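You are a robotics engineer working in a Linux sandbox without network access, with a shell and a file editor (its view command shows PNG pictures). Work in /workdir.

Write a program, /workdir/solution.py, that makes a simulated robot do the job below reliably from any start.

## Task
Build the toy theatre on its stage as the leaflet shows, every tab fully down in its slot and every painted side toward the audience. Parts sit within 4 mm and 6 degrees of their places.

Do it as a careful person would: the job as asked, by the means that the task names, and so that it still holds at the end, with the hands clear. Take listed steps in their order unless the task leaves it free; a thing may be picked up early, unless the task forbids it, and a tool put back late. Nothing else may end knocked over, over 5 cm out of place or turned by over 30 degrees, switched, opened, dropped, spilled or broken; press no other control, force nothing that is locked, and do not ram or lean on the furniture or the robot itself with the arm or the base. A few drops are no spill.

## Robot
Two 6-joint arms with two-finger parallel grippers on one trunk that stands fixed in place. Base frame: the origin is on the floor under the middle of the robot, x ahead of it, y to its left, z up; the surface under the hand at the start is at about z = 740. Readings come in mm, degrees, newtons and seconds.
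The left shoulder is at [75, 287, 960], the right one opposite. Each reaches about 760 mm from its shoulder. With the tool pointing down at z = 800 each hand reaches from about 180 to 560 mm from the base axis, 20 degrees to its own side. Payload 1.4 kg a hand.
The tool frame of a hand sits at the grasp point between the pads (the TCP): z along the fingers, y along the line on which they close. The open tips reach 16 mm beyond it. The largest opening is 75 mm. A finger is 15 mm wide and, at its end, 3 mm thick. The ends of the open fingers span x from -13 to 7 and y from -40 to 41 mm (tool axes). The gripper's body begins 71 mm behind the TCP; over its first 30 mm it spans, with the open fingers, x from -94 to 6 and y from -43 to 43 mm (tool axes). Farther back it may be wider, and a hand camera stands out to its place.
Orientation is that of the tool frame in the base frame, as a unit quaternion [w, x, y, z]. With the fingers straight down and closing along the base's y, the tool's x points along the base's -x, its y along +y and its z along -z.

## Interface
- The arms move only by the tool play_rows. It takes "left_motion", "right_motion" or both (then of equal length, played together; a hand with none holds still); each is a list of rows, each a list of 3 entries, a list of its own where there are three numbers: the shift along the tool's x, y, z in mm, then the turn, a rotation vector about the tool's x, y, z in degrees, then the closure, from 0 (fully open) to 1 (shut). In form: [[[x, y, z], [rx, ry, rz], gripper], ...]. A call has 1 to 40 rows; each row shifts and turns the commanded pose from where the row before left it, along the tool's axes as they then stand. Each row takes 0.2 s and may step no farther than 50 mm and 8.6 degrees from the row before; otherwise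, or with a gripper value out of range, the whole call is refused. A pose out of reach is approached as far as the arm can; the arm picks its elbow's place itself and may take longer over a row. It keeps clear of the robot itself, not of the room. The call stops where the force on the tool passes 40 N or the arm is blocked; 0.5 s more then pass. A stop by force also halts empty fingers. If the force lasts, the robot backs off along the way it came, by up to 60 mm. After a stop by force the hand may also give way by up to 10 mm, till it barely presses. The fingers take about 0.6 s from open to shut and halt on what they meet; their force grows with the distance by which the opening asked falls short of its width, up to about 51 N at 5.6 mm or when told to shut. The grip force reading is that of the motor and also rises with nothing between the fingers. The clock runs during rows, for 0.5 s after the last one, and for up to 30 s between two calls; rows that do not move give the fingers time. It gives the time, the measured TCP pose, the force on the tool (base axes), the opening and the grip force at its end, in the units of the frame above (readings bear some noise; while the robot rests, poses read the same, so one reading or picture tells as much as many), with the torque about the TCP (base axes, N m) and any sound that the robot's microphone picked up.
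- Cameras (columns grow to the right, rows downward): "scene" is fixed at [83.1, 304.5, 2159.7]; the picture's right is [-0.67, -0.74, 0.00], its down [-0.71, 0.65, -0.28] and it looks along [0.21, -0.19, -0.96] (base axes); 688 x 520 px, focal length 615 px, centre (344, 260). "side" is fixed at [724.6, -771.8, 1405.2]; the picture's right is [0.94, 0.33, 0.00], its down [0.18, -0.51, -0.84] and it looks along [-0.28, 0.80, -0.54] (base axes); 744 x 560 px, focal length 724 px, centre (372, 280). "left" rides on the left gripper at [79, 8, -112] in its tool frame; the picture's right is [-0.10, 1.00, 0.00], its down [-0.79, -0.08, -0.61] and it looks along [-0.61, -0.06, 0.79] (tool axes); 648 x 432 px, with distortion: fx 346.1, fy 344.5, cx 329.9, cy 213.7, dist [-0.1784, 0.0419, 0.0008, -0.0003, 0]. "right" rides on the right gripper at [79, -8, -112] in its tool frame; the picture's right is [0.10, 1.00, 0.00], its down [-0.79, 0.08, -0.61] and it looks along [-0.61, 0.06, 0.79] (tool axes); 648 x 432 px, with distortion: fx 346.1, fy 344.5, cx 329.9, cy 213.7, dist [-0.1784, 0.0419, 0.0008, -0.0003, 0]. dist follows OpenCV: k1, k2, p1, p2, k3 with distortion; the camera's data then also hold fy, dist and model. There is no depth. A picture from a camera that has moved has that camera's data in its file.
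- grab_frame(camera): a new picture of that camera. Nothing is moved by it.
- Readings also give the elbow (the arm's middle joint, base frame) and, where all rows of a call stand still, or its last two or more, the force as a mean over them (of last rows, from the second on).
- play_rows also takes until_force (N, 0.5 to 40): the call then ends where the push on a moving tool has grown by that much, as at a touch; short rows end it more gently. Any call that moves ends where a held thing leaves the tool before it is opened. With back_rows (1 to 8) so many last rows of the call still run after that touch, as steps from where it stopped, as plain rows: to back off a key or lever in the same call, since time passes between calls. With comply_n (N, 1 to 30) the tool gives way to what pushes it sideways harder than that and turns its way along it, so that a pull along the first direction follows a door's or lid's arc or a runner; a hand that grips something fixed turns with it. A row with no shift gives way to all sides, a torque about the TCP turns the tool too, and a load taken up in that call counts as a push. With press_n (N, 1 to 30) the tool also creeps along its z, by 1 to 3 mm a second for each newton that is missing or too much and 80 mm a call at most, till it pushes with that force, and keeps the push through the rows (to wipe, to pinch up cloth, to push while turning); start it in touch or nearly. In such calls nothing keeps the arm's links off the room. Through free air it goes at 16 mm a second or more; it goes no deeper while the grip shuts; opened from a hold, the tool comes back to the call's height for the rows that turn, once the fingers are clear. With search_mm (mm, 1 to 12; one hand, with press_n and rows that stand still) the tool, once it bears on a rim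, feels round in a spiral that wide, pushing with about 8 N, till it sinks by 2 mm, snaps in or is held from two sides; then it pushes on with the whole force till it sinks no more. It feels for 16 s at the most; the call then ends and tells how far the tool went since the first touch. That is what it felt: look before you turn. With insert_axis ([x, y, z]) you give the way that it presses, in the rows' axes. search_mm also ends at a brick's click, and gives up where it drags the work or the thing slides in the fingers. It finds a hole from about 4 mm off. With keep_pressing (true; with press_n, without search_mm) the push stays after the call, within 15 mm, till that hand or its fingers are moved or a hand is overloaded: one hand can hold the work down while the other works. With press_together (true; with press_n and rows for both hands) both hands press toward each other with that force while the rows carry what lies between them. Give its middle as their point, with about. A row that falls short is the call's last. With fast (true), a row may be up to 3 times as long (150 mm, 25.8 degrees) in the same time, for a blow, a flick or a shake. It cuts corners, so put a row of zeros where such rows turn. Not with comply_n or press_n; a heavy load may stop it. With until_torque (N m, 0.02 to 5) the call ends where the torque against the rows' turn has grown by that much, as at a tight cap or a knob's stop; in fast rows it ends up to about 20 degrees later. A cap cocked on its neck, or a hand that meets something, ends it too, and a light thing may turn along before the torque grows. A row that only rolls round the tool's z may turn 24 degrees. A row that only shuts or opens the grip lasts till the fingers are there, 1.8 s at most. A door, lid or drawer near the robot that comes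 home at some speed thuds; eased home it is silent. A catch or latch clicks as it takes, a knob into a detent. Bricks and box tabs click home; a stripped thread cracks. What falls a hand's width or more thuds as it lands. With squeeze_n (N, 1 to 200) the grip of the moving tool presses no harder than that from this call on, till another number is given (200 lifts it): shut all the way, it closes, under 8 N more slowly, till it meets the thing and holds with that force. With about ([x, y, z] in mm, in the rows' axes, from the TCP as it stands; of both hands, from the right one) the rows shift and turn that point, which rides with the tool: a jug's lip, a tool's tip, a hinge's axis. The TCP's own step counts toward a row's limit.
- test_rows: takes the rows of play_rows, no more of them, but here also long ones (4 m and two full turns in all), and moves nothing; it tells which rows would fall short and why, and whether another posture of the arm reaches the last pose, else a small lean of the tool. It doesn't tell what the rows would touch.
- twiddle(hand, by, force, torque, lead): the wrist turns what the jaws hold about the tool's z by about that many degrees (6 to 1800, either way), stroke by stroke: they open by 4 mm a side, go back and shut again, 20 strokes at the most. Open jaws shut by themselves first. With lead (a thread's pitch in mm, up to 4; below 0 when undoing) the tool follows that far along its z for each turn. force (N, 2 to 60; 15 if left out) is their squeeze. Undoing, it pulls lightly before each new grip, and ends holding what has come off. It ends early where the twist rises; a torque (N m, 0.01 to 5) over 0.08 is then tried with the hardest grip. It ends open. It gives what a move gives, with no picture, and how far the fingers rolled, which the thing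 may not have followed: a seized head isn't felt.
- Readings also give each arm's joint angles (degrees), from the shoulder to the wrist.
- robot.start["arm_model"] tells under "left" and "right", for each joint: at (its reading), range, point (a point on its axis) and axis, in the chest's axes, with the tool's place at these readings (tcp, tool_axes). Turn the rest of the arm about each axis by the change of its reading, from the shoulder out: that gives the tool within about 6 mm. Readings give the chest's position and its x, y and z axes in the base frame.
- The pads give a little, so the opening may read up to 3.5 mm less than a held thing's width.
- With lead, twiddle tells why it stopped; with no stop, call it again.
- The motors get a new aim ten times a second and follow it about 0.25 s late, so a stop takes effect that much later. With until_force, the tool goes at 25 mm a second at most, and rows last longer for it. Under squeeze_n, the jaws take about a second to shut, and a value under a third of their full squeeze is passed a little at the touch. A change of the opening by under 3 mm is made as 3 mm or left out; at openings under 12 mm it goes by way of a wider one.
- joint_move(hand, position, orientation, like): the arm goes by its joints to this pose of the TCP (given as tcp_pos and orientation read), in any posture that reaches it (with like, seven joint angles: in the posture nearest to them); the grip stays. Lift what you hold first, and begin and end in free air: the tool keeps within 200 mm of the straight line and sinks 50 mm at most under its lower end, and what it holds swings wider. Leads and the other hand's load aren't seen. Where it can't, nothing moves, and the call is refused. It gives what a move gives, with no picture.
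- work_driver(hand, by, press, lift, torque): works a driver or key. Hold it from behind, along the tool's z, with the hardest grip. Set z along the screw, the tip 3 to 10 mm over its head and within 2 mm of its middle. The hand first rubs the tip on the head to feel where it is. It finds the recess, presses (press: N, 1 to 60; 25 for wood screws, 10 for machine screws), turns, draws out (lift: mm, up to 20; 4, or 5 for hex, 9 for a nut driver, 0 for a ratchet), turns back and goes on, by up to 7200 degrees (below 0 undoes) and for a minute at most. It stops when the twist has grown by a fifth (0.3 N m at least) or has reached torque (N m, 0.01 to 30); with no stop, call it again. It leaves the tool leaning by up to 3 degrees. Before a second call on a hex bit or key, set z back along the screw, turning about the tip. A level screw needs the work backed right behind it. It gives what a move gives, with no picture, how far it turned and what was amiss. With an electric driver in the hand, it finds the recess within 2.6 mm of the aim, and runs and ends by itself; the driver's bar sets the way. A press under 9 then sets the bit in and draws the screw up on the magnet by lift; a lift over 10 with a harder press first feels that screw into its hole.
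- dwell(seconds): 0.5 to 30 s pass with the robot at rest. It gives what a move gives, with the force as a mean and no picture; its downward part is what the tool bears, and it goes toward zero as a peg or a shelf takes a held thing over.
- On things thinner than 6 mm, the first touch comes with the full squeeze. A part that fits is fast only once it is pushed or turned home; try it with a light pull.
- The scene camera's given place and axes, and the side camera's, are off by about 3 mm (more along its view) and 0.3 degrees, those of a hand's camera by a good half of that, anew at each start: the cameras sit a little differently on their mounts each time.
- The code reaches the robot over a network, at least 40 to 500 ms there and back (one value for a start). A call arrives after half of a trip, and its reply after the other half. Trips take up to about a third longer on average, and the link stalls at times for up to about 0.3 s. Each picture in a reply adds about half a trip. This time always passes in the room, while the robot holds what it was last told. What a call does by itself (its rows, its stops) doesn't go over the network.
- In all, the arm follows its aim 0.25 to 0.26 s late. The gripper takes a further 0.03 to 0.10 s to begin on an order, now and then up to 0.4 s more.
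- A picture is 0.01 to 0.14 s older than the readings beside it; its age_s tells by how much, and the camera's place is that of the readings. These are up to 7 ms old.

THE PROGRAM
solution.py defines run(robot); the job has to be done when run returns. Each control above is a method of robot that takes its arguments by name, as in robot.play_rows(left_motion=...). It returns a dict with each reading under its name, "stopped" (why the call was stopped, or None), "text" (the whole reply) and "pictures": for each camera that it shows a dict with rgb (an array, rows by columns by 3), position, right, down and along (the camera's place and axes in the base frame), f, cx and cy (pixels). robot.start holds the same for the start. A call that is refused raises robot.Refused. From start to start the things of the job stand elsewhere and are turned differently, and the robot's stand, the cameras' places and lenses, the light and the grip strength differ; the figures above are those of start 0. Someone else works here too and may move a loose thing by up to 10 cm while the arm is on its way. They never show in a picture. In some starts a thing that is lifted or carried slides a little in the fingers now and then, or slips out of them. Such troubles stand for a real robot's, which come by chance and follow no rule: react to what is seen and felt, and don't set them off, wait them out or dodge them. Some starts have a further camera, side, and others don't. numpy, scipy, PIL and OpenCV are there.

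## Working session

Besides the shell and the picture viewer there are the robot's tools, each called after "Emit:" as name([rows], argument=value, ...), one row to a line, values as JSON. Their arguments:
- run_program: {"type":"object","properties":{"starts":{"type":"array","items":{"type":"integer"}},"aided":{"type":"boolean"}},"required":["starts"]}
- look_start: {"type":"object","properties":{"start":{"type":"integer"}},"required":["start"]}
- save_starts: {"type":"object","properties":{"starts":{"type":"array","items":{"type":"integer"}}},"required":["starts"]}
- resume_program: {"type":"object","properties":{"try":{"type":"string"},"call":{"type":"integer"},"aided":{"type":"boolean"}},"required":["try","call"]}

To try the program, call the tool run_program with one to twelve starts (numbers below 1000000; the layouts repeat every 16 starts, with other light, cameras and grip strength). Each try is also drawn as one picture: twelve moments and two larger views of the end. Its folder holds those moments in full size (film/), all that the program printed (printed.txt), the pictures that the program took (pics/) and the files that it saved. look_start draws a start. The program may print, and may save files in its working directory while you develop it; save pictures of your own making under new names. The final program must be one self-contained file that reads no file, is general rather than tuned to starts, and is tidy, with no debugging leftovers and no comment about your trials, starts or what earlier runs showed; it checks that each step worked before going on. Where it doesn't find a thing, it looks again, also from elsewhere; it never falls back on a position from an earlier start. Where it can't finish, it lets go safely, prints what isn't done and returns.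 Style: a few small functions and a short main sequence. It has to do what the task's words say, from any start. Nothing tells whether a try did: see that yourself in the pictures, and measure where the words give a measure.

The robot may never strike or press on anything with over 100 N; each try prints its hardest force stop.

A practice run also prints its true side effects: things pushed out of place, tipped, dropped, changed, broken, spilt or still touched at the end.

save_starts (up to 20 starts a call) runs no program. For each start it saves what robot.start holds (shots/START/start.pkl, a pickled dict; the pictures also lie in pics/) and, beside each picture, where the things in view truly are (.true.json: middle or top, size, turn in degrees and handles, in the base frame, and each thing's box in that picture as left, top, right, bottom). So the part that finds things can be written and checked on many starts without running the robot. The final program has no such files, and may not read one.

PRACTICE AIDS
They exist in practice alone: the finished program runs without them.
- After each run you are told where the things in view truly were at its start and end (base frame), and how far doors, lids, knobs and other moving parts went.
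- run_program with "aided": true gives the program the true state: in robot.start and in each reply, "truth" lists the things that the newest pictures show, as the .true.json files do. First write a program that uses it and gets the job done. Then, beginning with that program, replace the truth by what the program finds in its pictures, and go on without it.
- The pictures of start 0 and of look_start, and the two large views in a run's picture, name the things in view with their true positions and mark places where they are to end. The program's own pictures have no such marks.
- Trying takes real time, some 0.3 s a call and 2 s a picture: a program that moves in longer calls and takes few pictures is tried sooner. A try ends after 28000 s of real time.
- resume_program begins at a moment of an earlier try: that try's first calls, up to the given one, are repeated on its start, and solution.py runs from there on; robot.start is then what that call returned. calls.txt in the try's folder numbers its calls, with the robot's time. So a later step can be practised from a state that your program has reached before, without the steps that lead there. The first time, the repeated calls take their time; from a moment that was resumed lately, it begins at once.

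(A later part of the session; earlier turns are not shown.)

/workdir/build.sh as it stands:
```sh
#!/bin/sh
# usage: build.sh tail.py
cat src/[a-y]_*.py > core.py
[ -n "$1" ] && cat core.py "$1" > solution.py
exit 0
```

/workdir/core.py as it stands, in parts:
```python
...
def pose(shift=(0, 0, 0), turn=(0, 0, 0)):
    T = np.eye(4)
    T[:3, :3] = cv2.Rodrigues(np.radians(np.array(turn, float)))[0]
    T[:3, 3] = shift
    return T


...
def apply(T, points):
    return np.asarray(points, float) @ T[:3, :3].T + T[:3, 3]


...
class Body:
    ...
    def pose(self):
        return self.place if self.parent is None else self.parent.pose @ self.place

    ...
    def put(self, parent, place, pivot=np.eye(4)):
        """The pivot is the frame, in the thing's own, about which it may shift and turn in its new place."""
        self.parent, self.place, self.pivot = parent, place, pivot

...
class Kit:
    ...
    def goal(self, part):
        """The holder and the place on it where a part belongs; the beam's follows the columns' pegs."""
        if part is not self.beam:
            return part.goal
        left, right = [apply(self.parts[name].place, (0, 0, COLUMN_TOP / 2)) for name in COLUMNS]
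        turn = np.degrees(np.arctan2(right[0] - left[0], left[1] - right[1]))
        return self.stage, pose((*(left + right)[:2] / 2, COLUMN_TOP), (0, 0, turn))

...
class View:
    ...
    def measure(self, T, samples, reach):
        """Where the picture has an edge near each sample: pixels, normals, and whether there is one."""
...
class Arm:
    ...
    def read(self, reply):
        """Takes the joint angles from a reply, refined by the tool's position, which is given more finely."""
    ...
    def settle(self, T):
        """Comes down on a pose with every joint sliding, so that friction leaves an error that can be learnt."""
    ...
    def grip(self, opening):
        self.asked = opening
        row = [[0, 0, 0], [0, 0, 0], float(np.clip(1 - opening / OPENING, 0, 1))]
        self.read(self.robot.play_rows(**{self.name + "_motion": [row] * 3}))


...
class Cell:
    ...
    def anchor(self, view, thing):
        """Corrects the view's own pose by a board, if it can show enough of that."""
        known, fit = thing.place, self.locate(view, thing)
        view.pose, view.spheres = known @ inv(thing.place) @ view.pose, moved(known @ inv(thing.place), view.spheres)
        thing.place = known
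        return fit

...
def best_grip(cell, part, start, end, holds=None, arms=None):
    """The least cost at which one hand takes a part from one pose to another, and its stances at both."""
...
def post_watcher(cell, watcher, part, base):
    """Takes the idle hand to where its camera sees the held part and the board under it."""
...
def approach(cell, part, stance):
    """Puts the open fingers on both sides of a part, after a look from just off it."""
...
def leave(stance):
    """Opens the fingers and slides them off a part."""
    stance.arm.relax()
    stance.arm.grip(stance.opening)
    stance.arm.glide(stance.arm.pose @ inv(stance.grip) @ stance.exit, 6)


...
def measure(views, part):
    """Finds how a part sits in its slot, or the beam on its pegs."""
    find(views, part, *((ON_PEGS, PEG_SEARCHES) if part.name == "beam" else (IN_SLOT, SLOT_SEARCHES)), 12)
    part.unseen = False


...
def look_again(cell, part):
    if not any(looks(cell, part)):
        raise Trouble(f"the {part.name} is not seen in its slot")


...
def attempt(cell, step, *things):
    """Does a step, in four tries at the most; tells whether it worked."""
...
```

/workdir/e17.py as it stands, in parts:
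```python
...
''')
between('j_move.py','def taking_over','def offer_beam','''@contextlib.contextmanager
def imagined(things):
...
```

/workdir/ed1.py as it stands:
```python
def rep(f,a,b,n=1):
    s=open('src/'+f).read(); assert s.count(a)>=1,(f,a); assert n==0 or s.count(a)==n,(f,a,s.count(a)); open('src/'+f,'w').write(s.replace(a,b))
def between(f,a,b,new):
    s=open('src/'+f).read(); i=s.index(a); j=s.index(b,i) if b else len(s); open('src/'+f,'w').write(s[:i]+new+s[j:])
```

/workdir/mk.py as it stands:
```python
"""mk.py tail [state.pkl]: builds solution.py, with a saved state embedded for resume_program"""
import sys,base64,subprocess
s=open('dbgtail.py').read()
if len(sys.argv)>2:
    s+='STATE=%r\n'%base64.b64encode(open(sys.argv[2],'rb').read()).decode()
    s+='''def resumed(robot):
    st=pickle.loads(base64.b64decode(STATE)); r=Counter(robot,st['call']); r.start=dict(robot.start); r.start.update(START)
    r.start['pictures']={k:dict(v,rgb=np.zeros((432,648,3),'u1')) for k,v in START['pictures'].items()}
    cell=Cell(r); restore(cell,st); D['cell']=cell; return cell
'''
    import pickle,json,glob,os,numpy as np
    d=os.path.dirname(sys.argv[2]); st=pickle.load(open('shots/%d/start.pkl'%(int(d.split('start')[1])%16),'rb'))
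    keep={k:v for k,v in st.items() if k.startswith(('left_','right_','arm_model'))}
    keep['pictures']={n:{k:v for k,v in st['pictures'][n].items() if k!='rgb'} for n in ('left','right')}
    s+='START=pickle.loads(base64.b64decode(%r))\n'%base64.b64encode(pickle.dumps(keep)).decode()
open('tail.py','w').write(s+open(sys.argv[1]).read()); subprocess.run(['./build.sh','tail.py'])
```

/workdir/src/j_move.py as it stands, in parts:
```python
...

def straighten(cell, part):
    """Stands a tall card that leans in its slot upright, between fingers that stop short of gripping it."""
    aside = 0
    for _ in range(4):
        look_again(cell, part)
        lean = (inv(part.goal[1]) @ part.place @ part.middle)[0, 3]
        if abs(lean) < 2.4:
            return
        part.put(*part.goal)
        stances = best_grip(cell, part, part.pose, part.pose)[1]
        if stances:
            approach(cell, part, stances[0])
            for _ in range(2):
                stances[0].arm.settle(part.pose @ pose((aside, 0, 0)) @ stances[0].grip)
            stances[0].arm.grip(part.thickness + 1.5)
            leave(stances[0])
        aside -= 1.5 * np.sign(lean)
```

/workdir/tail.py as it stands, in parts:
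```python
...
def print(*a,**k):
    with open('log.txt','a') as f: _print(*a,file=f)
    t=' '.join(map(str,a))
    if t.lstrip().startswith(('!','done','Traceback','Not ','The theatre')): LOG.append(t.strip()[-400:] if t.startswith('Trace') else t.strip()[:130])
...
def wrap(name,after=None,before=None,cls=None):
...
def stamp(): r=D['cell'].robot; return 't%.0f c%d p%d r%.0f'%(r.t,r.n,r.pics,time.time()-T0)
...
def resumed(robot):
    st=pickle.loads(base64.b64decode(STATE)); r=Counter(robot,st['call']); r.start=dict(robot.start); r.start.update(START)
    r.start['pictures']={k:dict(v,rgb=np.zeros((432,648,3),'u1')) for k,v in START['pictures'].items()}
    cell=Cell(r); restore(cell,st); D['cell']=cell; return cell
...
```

```bash
cd /workdir; grep -v "loc v" runs/035_start126/log.txt | cut -c1-330
```

```text
TRUTH start [{'name': 'toy stage', 'centre': [386.0, 22.0, 760.0], 'size': [270.0, 200.0, 22.0], 'yaw': -89.0, 'tilt': 0, 'foot_top_z': [749.0, 771.0]}, {'name': 'blue backdrop', 'centre': [476.0, 23.0, 834.0], 'size': [216.0, 3.0, 150.0], 'yaw': -89.0, 'tilt': 3, 'foot_top_z': [759.0, 909.0]}]
  after approach 0.36676306320981483 right pinch(0,126) z=(0.00,0.64,-0.77)
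  relocated 2.674215025021443
   settle -0.72884270430557
   settle 0.14736530822327382
       grip 4.5 4.2
  closed 0.12791956666168805
  relocated 0.21056463812311077
       grip 29.0 29.2
  opened -0.10170974548230542
       grip 29.0 29.2
   look again backdrop t1959 c709 p4 r1598
       post 0.43
     fit v5 backdrop n190 0.97 mv[ 0.3 -0.5  0.   0.1 -0.   0. ]
RESULT aside 0 4.5 0 [ 0.3 -0.5  0.   0.1 -0.   0. ]
TRUTH  [{'name': 'toy stage', 'centre': [386.0, 22.0, 760.0], 'size': [270.0, 200.0, 22.0], 'yaw': -89.0, 'tilt': 0, 'foot_top_z': [749.0, 771.0]}, {'name': 'blue backdrop', 'centre': [472.0, 23.0, 834.0], 'size': [216.0, 3.0, 150.0], 'yaw': -89.0, 'tilt': 0, 'foot_top_z': [759.0, 909.0]}]
  after approach -0.174171947275319 right pinch(0,126) z=(0.00,0.64,-0.77)
  relocated 2.6252365597427443
   settle -5.496363204606375
       grip 4.5 4.5
  closed -5.2812950431647865
  relocated -5.445604748319136
       grip 29.0 28.5
  opened -5.355248978926263
       grip 29.0 28.5
   look again backdrop t2002 c727 p9 r1633
       post 0.57
     fit v10 backdrop n127 0.88 mv[-0.7  0.2  0.5 -0.1 -3.6  0.5]
RESULT aside -6 4.5 0 [-0.7  0.2  0.5 -0.1 -3.6  0.5]
TRUTH  [{'name': 'toy stage', 'centre': [386.0, 22.0, 760.0], 'size': [270.0, 200.0, 22.0], 'yaw': -89.0, 'tilt': 0, 'foot_top_z': [749.0, 771.0]}, {'name': 'blue backdrop', 'centre': [468.0, 23.0, 834.0], 'size': [216.0, 3.0, 150.0], 'yaw': -89.0, 'tilt': 3, 'foot_top_z': [759.0, 909.0]}]
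  after approach 1.393928617335516 right pinch(0,126) z=(0.00,0.64,-0.77)
  relocated 3.759632238041787
   settle -0.5836914747444948
       grip 4.5 5.2
  closed -0.47363951867086074
  relocated -0.7076302299872522
       grip 29.0 29.2
  opened -1.0167602075218123
       grip 29.0 29.2
   look again backdrop t2042 c745 p14 r1665
       post 0.57
     fit v15 backdrop n127 0.88 mv[-0.4 -0.3  0.1  0.1 -3.2  0.1]
RESULT aside 0 4.5 0 [-0.4 -0.3  0.1  0.1 -3.2  0.1]
TRUTH  [{'name': 'toy stage', 'centre': [386.0, 22.0, 760.0], 'size': [270.0, 200.0, 22.0], 'yaw': -89.0, 'tilt': 0, 'foot_top_z': [749.0, 771.0]}, {'name': 'blue backdrop', 'centre': [468.0, 23.0, 834.0], 'size': [216.0, 3.0, 150.0], 'yaw': -89.0, 'tilt': 3, 'foot_top_z': [759.0, 909.0]}]
  after approach 0.13059749544396793 right pinch(-0,126) z=(-0.00,0.64,-0.77)
  relocated 2.347446144788968
   settle 5.2602928416282895
   settle 5.477667092322689
       grip 4.5 4.5
  closed 5.269762582249354
  relocated 5.0667015575728
       grip 29.0 29.5
  opened 4.964175984746246
       grip 29.0 29.5
   look again backdrop t2086 c764 p19 r1704
       post 0.62
     fit v20 backdrop n131 0.87 mv[ 0.7 -0.6  0.2 -0.1  3.   0.2]
RESULT aside 6 4.5 0 [ 0.7 -0.6  0.2 -0.1  3.   0.2]
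TRUTH  [{'name': 'toy stage', 'centre': [386.0, 22.0, 760.0], 'size': [270.0, 200.0, 22.0], 'yaw': -89.0, 'tilt': 0, 'foot_top_z': [749.0, 771.0]}, {'name': 'blue backdrop', 'centre': [476.0, 23.0, 834.0], 'size': [216.0, 3.0, 150.0], 'yaw': -89.0, 'tilt': 3, 'foot_top_z': [759.0, 909.0]}]
  after approach -1.6575266165364764 right pinch(0,126) z=(0.00,0.64,-0.77)
  relocated 4.676547369297687
   settle 0.17067690511131425
       grip 4.5 5.0
  closed -1.2209190569311226
  relocated -7.3805549600684035
  relaxed -7.072831738189547
       grip 29.0 29.0
  opened -7.179848170437328
       grip 29.0 29.0
   look again backdrop t2130 c783 p24 r1742
       post 0.44
     fit v25 backdrop n117 0.88 mv[ 0.3 -0.6 -0.   0.2 -3.1  0.1]
RESULT aside 0 4.5 1 [ 0.3 -0.6 -0.   0.2 -3.1  0.1]
TRUTH  [{'name': 'toy stage', 'centre': [386.0, 22.0, 760.0], 'size': [270.0, 200.0, 22.0], 'yaw': -89.0, 'tilt': 0, 'foot_top_z': [749.0, 771.0]}, {'name': 'blue backdrop', 'centre': [468.0, 23.0, 834.0], 'size': [216.0, 3.0, 150.0], 'yaw': -89.0, 'tilt': 3, 'foot_top_z': [759.0, 909.0]}]
  after approach -0.397001573281721 right pinch(0,126) z=(0.00,0.64,-0.77)
  relocated 1.4981182934965613
   settle -7.609189972990517
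   settle -5.575004653936091
       grip 4.5 3.8
  closed -5.591529877094148
  relocated -5.448592423344862
       grip 29.0 28.8
  opened -5.7910582384418055
       grip 29.0 28.8
   look again backdrop t2175 c801 p29 r1779
       post 0.49
     fit v30 backdrop n148 0.96 mv[-0.1 -0.6 -0.1  0.2 -3.   0.2]
RESULT aside -6 4.5 0 [-0.1 -0.6 -0.1  0.2 -3.   0.2]
TRUTH  [{'name': 'toy stage', 'centre': [386.0, 22.0, 760.0], 'size': [270.0, 200.0, 22.0], 'yaw': -89.0, 'tilt': 0, 'foot_top_z': [749.0, 771.0]}, {'name': 'blue backdrop', 'centre': [468.0, 23.0, 834.0], 'size': [216.0, 3.0, 150.0], 'yaw': -89.0, 'tilt': 3, 'foot_top_z': [759.0, 909.0]}]
  after approach -0.7217819220291943 right pinch(0,126) z=(-0.00,0.64,-0.77)
  relocated 1.686280489829278
   settle 0.6034428988532493
   settle -0.12449552630306393
       grip 4.5 3.8
  closed -0.25712640879119264
  relocated -0.6572643472168386
  relaxed -0.038200787020088195
       grip 29.0 28.8
  opened -0.14059327559943713
       grip 29.0 28.8
   look again backdrop t2218 c820 p34 r1814
       post 0.53
     fit v35 backdrop n91 0.88 mv[-0.8 -0.6  0.3  0.  -3.7 -0.4]
RESULT aside 0 4.5 1 [-0.8 -0.6  0.3  0.  -3.7 -0.4]
TRUTH  [{'name': 'toy stage', 'centre': [386.0, 22.0, 760.0], 'size': [270.0, 200.0, 22.0], 'yaw': -89.0, 'tilt': 0, 'foot_top_z': [749.0, 771.0]}, {'name': 'blue backdrop', 'centre': [468.0, 23.0, 834.0], 'size': [216.0, 3.0, 150.0], 'yaw': -89.0, 'tilt': 3, 'foot_top_z': [759.0, 909.0]}]
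done t2239 c826 p36 r1827
```

```bash
cd /workdir; python3 - <<'E'
exec(open('ed1.py').read())
between('j_move.py','def straighten(cell, part):',None,'''def overhang(part):
    """How far the top of a card lies behind its place."""
    return apply(inv(part.goal[1]) @ part.place, (0, 0, part.high[2]))[0]


def stand_up(cell, part, stance):
    """Takes a card between fingers that stop short of gripping it, and shifts them till it is seen to be upright."""
    arm, watcher = stance.arm, cell.arms[-stance.arm.side]
    approach(cell, part, stance)
    arm.grip(part.thickness + 1.5)
    T = part.pose @ stance.grip
    try:
        post_watcher(cell, watcher, part, part.base)
        for _ in range(8):
            view = cell.view(watcher)
            cell.anchor(view, part.base)
            measure([view], part)
            if abs(overhang(part)) < 1.3:
                return
            T[0, 3] = arm.pose[0, 3] - overhang(part)
            arm.settle(T)
    finally:
        leave(stance)


def straighten(cell, part):
    """A tall card that leans as far as its slot allows is stood upright."""
    for _ in range(4):
        look_again(cell, part)
        if abs(overhang(part)) < 4.8:
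            return
        part.put(*part.goal)
        stances = best_grip(cell, part, part.pose, part.pose)[1]
        if stances:
            stand_up(cell, part, stances[0])
    print(f"The {part.name} may lean in its slot.")


''')
E
cat > tail4.py <<'E'
wrap('overhang',after=lambda r,p: print('      over %.1f'%r))
def main(robot):
    cell=resumed(robot); kit=cell.kit; part=kit.parts['backdrop']
    def truth(tag):
        cell.view(); print('TRUTH',tag,stamp(),[(v['centre'],v['tilt']) for v in cell.robot.last['truth'] if 'backdrop' in v['name']])
    def knock(aside):
        part.put(*part.goal); st=best_grip(cell,part,part.pose,part.pose)[1][0]; arm=st.arm
        approach(cell,part,st); arm.settle(part.pose@pose((aside,0,0))@st.grip); arm.grip(4.5); leave(st)
    for a in (0,-7,7,-7,7,-7):
        if a: knock(a)
        truth('before'); attempt(cell,straighten,part); truth('after')
E
python3 mk.py tail4.py runs/034_start126/st_695_straighten.pkl
```

```text
(no output)
```

Emit:
resume_program(try="034_start126", call=695, aided=true)

```text
start 126: the program ran to its end; ended at 2535 s after 216 calls; force stops 0; side effects: none; picture: runs/036_start126/film.png
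truly, at the start (base frame, mm): toy stage middle [386.0, 22.0, 760.0], turned -89.0 degrees; cream bridge middle [356.0, 354.0, 795.0], turned -89.0 degrees; black gondola middle [302.0, 251.0, 781.0], turned -89.0 degrees; teal wave strip middle [246.0, 344.0, 771.0], turned -89.0 degrees; red harlequin figure middle [310.0, -289.0, 791.0], turned -89.0 degrees; pink lady figure middle [311.0, -345.0, 791.0], turned -89.0 degrees; white clown figure middle [308.0, -177.0, 794.0], turned -89.0 degrees; black doctor figure middle [309.0, -233.0, 792.0], turned -89.0 degrees; orange house middle [413.0, 235.0, 822.0], turned -89.0 degrees; pink house middle [411.0, 325.0, 822.0], turned -89.0 degrees; blue backdrop middle [468.0, 306.0, 829.0], turned -89.0 degrees; left red curtain middle [473.0, -188.0, 822.0], turned -89.0 degrees; right red curtain middle [475.0, -268.0, 822.0], turned -89.0 degrees; gold mask crest middle [254.0, -261.0, 784.0], turned -89.0 degrees; striped column middle [420.0, -304.0, 829.0], turned -89.0 degrees; striped column middle [421.0, -351.0, 829.0], turned -89.0 degrees
truly, at the end (base frame, mm): toy stage middle [386.0, 22.0, 760.0], turned -89.0 degrees; cream bridge middle [443.0, 22.0, 800.0], turned -89.0 degrees; black gondola middle [416.0, 21.0, 786.0], turned -89.0 degrees; teal wave strip middle [388.0, 21.0, 776.0], turned -89.0 degrees; red harlequin figure middle [359.0, 75.0, 796.0], turned -89.0 degrees; pink lady figure middle [359.0, 39.0, 796.0], turned -89.0 degrees; white clown figure middle [360.0, 3.0, 799.0], turned -89.0 degrees; black doctor figure middle [360.0, -33.0, 797.0], turned -89.0 degrees; orange house middle [446.0, 106.0, 827.0], turned -89.0 degrees; pink house middle [441.0, -62.0, 827.0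], turned -89.0 degrees; blue backdrop middle [469.0, 23.0, 834.0], turned -89.0 degrees; left red curtain middle [330.0, 113.0, 827.0], turned -89.0 degrees; right red curtain middle [329.0, -71.0, 827.0], turned -89.0 degrees; gold mask crest middle [304.0, 21.0, 939.0], turned -89.0 degrees; striped column middle [302.0, 137.0, 834.0], turned -89.0 degrees; striped column middle [305.0, -95.0, 834.0], turned -90.0 degrees
done t2533 c911 p56 r579
```

```bash
cd /workdir; grep -v -E "loc v|grip 29" runs/036_start126/log.txt | uniq | cut -c1-130
```

```text
TRUTH before t0 c696 p1 r1 [([476.0, 23.0, 834.0], 3)]
== straighten t0 c696 p1 r1
   look again backdrop t0 c696 p1 r1
       post 0.57
     fit v2 backdrop n105 0.89 mv[ 1.1 -0.2 -0.2  0.4 -0.7  0.2]
      over 8.2
       grip 4.5 4.2
       post 0.44
     fit v4 backdrop n167 0.98 mv[ 0.5 -0.6 -0.3  0.1  2.   0. ]
      over 5.2
     fit v5 backdrop n168 0.97 mv[-0.1  0.   0.   0.1 -1.9 -0. ]
      over 0.5
   look again backdrop t1992 c713 p5 r57
       post 0.44
     fit v6 backdrop n140 0.90 mv[ 0.7 -0.9 -0.2 -0.7 -2.3  0. ]
      over -4.4
   straightened [ 1.1 -1.4 -0.4 -0.5 -2.3  0. ]
TRUTH after t2012 c718 p7 r70 [([470.0, 23.0, 834.0], 2)]
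       grip 4.5 4.8
TRUTH before t2029 c728 p9 r85 [([468.0, 23.0, 834.0], 3)]
== straighten t2029 c728 p9 r85
   look again backdrop t2029 c728 p9 r85
       post 0.60
     fit v10 backdrop n127 0.89 mv[ 0.1 -0.5  0.2  0.1 -3.2 -0. ]
      over -7.7
       grip 4.5 5.2
       post 0.30
     fit v12 backdrop n67 0.78 mv[ 0.5 -0.7 -0.3 -0.   0.   0. ]
      over 0.6
   look again backdrop t2071 c742 p12 r128
       post 0.30
     fit v13 backdrop n58 0.79 mv[ 0.3  0.1 -0.   0.   1.6  0.1]
      over 4.9
       grip 4.5 4.5
       post 0.52
     fit v15 backdrop n113 0.81 mv[ 0.5 -0.2 -0.1  0.1 -1.   0.3]
      over -1.9
     fit v16 backdrop n103 0.84 mv[-0.1 -0.  -0.   0.   0.8 -0.1]
      over -0.2
   look again backdrop t2123 c759 p16 r188
       post 0.33
     fit v17 backdrop n87 0.90 mv[-0.9  0.7  0.3  0.  -2.7 -0. ]
      over -7.6
       grip 4.5 5.0
       post 0.62
     fit v19 backdrop n133 0.84 mv[ 0.2 -0.1  0.   0.1 -0.1  0.1]
      over -0.1
   look again backdrop t2162 c772 p19 r232
       post 0.47
     fit v20 backdrop n108 0.83 mv[-0.4  0.5 -0.1 -0.1 -0.1  0.1]
      over -0.6
   straightened [-0.3  0.5 -0.1 -0.1 -0.2  0.2]
TRUTH after t2182 c777 p21 r247 [([472.0, 23.0, 834.0], 0)]
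       grip 4.5 4.0
TRUTH before t2200 c787 p23 r261 [([476.0, 23.0, 834.0], 3)]
== straighten t2200 c787 p23 r261
   look again backdrop t2200 c787 p23 r261
       post 0.50
     fit v24 backdrop n131 0.92 mv[ 0.4 -0.1  0.1  0.1  3.1  0.1]
      over 7.9
       grip 4.5 3.8
       post 0.34
     fit v26 backdrop n95 0.81 mv[ 1.  -1.   2.6 -1.5 -1.7  0.3]
      over -3.1
     fit v27 backdrop n79 0.75 mv[-0.8  1.2 -0.8  1.1  2.9  0. ]
      over 3.0
     fit v28 backdrop n81 0.88 mv[ 0.  -0.3 -1.8  0.7 -0.9 -0.1]
      over 0.8
   look again backdrop t2250 c805 p28 r318
       post 0.51
     fit v29 backdrop n102 0.87 mv[ 0.2 -0.3  0.1 -0.3 -0.4 -0. ]
      over 0.0
   straightened [ 0.4 -0.3  0.1 -0.  -0.2  0.2]
TRUTH after t2269 c810 p30 r331 [([472.0, 23.0, 834.0], 0)]
       grip 4.5 4.0
TRUTH before t2287 c820 p32 r347 [([468.0, 23.0, 834.0], 3)]
== straighten t2287 c820 p32 r347
   look again backdrop t2287 c820 p32 r347
       post 0.35
     fit v33 backdrop n72 0.82 mv[-0.1  0.1 -0.1  0.3 -3.   0.1]
      over -7.4
       grip 4.5 3.8
       post 0.54
     fit v35 backdrop n51 0.88 mv[ 0.3  1.3  0.6  0.1 -1.7  0.3]
      over -3.7
     fit v36 backdrop n81 0.91 mv[-0.2 -0.3  0.1 -0.   0.7 -0.1]
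      over -2.2
     fit v37 backdrop n79 0.93 mv[-0.7 -1.1 -0.5  0.   3.9 -0.6]
      over 6.5
     fit v38 backdrop n76 0.88 mv[ 0.1 -0.8 -0.3  0.1 -1.4  0.1]
      over 3.0
     fit v39 backdrop n80 0.78 mv[ 0.1 -0.3  0.2 -0.1 -1.8 -0.1]
      over -1.2
   look again backdrop t2346 c842 p39 r418
       post 0.61
     fit v40 backdrop n118 0.87 mv[ 0.8  0.3 -0.4 -0.1  0.2  0.6]
      over 0.2
   straightened [ 0.4 -0.9 -0.3 -0.1 -0.1  0.1]
TRUTH after t2368 c848 p41 r433 [([472.0, 23.0, 834.0], 0)]
       grip 4.5 5.5
TRUTH before t2385 c858 p43 r445 [([476.0, 23.0, 834.0], 3)]
== straighten t2385 c858 p43 r445
   look again backdrop t2385 c858 p43 r445
       post 0.51
     fit v44 backdrop n190 0.96 mv[ 0.7 -0.4 -0.   0.1  3.   0.1]
      over 7.9
       grip 4.5 5.0
       post 0.47
     fit v46 backdrop n145 0.97 mv[ 0.6 -0.7 -0.2 -0.  -0.3  0.1]
      over -0.1
   look again backdrop t2429 c873 p46 r489
       post 0.58
     fit v47 backdrop n150 0.88 mv[-0.1 -0.1  0.1  0.1  0.3 -0.1]
      over 0.5
   straightened [ 0.5 -0.8 -0.   0.1  0.   0.1]
TRUTH after t2450 c879 p48 r504 [([472.0, 23.0, 834.0], 0)]
       grip 4.5 4.0
TRUTH before t2467 c889 p50 r518 [([468.0, 23.0, 834.0], 3)]
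== straighten t2467 c889 p50 r518
   look again backdrop t2467 c889 p50 r518
       post 0.56
     fit v51 backdrop n152 0.90 mv[ 0.1 -0.6  0.1  0.1 -3.4  0.1]
      over -8.0
       grip 4.5 3.8
       post 0.62
     fit v53 backdrop n140 0.90 mv[ 0.6 -1.1  0.2 -0.2  0.7  0.2]
      over 2.3
     fit v54 backdrop n144 0.90 mv[ 0.1 -0.2 -0.1  0.1 -1.2 -0.1]
      over -0.3
   look again backdrop t2513 c906 p54 r566
       post 0.47
     fit v55 backdrop n114 0.90 mv[-0.4  0.1 -0.1  0.3 -1.2 -0. ]
      over -3.6
   straightened [ 0.4 -1.2 -0.   0.2 -1.6  0.1]
TRUTH after t2533 c911 p56 r579 [([469.0, 23.0, 834.0], 2)]
done t2533 c911 p56 r579
```

```bash
cd /workdir; python3 - <<'E'
exec(open('ed1.py').read())
rep('j_move.py','''    for _ in range(4):
        look_again(cell, part)
        if abs(overhang(part)) < 4.8:''','''    for _ in range(6):
        look_again(cell, part)
        if abs(overhang(part)) < 3:''')
E
python3 - <<'E'
import glob,re,numpy as np
for d in sorted(glob.glob('/workdir/runs/0[23]*_start*')):
    try: L=open(d+'/log.txt').read()
    except: continue
    s=[np.array(x.split(),float) for x in re.findall(r'spot \[(.*)\]',L)]
    if not s: continue
    out=[s[0]]
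    for x in s[1:]:
        if np.abs(x[:2]-out[-1][:2]).max()>14: out.append(x)
    st=int(d.split('start')[1])
    big=[(n,np.array(x.split(),float)) for n,x in re.findall(r'loc v\d+ (.*?) n\d+ [\d.]+ at\[(.*)\]',L)]
    ymax={n:max(abs(x[1]) for m,x in big if m==n) for n in set(n for n,_ in big)}
    print(d[14:],'L%d'%(st%16),[tuple(int(v) for v in x[[0,1,5]]) for x in out],{k[0]:int(v) for k,v in ymax.items() if v>14})
E
```

```text
020_start13 L13 [(-144, 0, 0)] {}
021_start20 L4 [(-184, -24, 3)] {}
021_start21 L5 [(-208, 112, 0)] {}
021_start23 L7 [(-212, 168, 0)] {}
021_start26 L10 [(-160, 8, 0), (-152, -8, 0), (-152, 8, -3)] {}
022_start32 L0 [(-152, 0, -3), (-88, 272, 3)] {}
022_start33 L1 [(-152, -8, 0)] {}
022_start35 L3 [(-152, 8, 0)] {}
022_start36 L4 [(-184, -24, 3)] {}
022_start37 L5 [(-212, 120, 0)] {}
022_start39 L7 [(-212, 160, 0), (-60, -296, 0)] {}
022_start42 L10 [(-156, 0, 0), (-116, 272, 0)] {}
022_start44 L12 [(-180, 88, 3), (-112, -296, -180)] {}
026_start50 L2 [(-152, -8, 0), (-68, -280, 3)] {}
026_start52 L4 [(-184, -24, 3)] {}
026_start54 L6 [(-152, -8, 0)] {}
026_start55 L7 [(-212, 160, 0), (-64, -304, 0)] {}
026_start56 L8 [(-152, 8, 0), (-60, 272, -3)] {}
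026_start59 L11 [(-152, 8, 0)] {}
026_start60 L12 [(-176, 88, 0), (-104, -304, 180)] {}
026_start63 L15 [(-156, 0, 0)] {}
027_start56 L8 [(-60, 272, -3)] {'s': 25}
032_start56 L8 [(-60, 272, -3)] {}
033_start101 L5 [(-208, 112, 0)] {}
033_start105 L9 [(-176, 8, 0)] {}
033_start106 L10 [(-152, 0, 0), (-112, 296, 0)] {}
033_start108 L12 [(-176, 80, 0), (-108, -304, 180)] {}
033_start109 L13 [(-152, 8, -3)] {}
033_start110 L14 [(-152, 0, 0), (-124, 8, -177)] {}
033_start96 L0 [(-148, 0, 0), (-92, 296, 0)] {}
033_start98 L2 [(-156, 0, 0)] {}
034_start116 L4 [(-188, -32, 6)] {}
034_start117 L5 [(-208, 112, 0)] {}
034_start119 L7 [(-212, 160, 0), (-200, 144, 127), (-64, -312, 0)] {}
034_start121 L9 [(-172, 8, 0)] {}
034_start122 L10 [(-152, 0, -3), (-116, 288, 0)] {}
034_start124 L12 [(-180, 88, 3), (-108, -296, 3)] {}
034_start125 L13 [(-156, 0, 0)] {}
034_start126 L14 [(-152, 8, 0), (-148, -64, 3), (-152, 8, 0)] {}
```

```bash
cd /workdir; ./build.sh; python3 mk.py tail0.py; OMP_NUM_THREADS=1 timeout 200 python3 mc.py 40 4
```

```text
40 L8 [r 444>420] [l 458>398] [s 476>440] 26s
41 L9  15s
42 L10 [r 507>420] [l 493>398] [s 525>432] 21s
43 L11 [l 421>398] 18s
```

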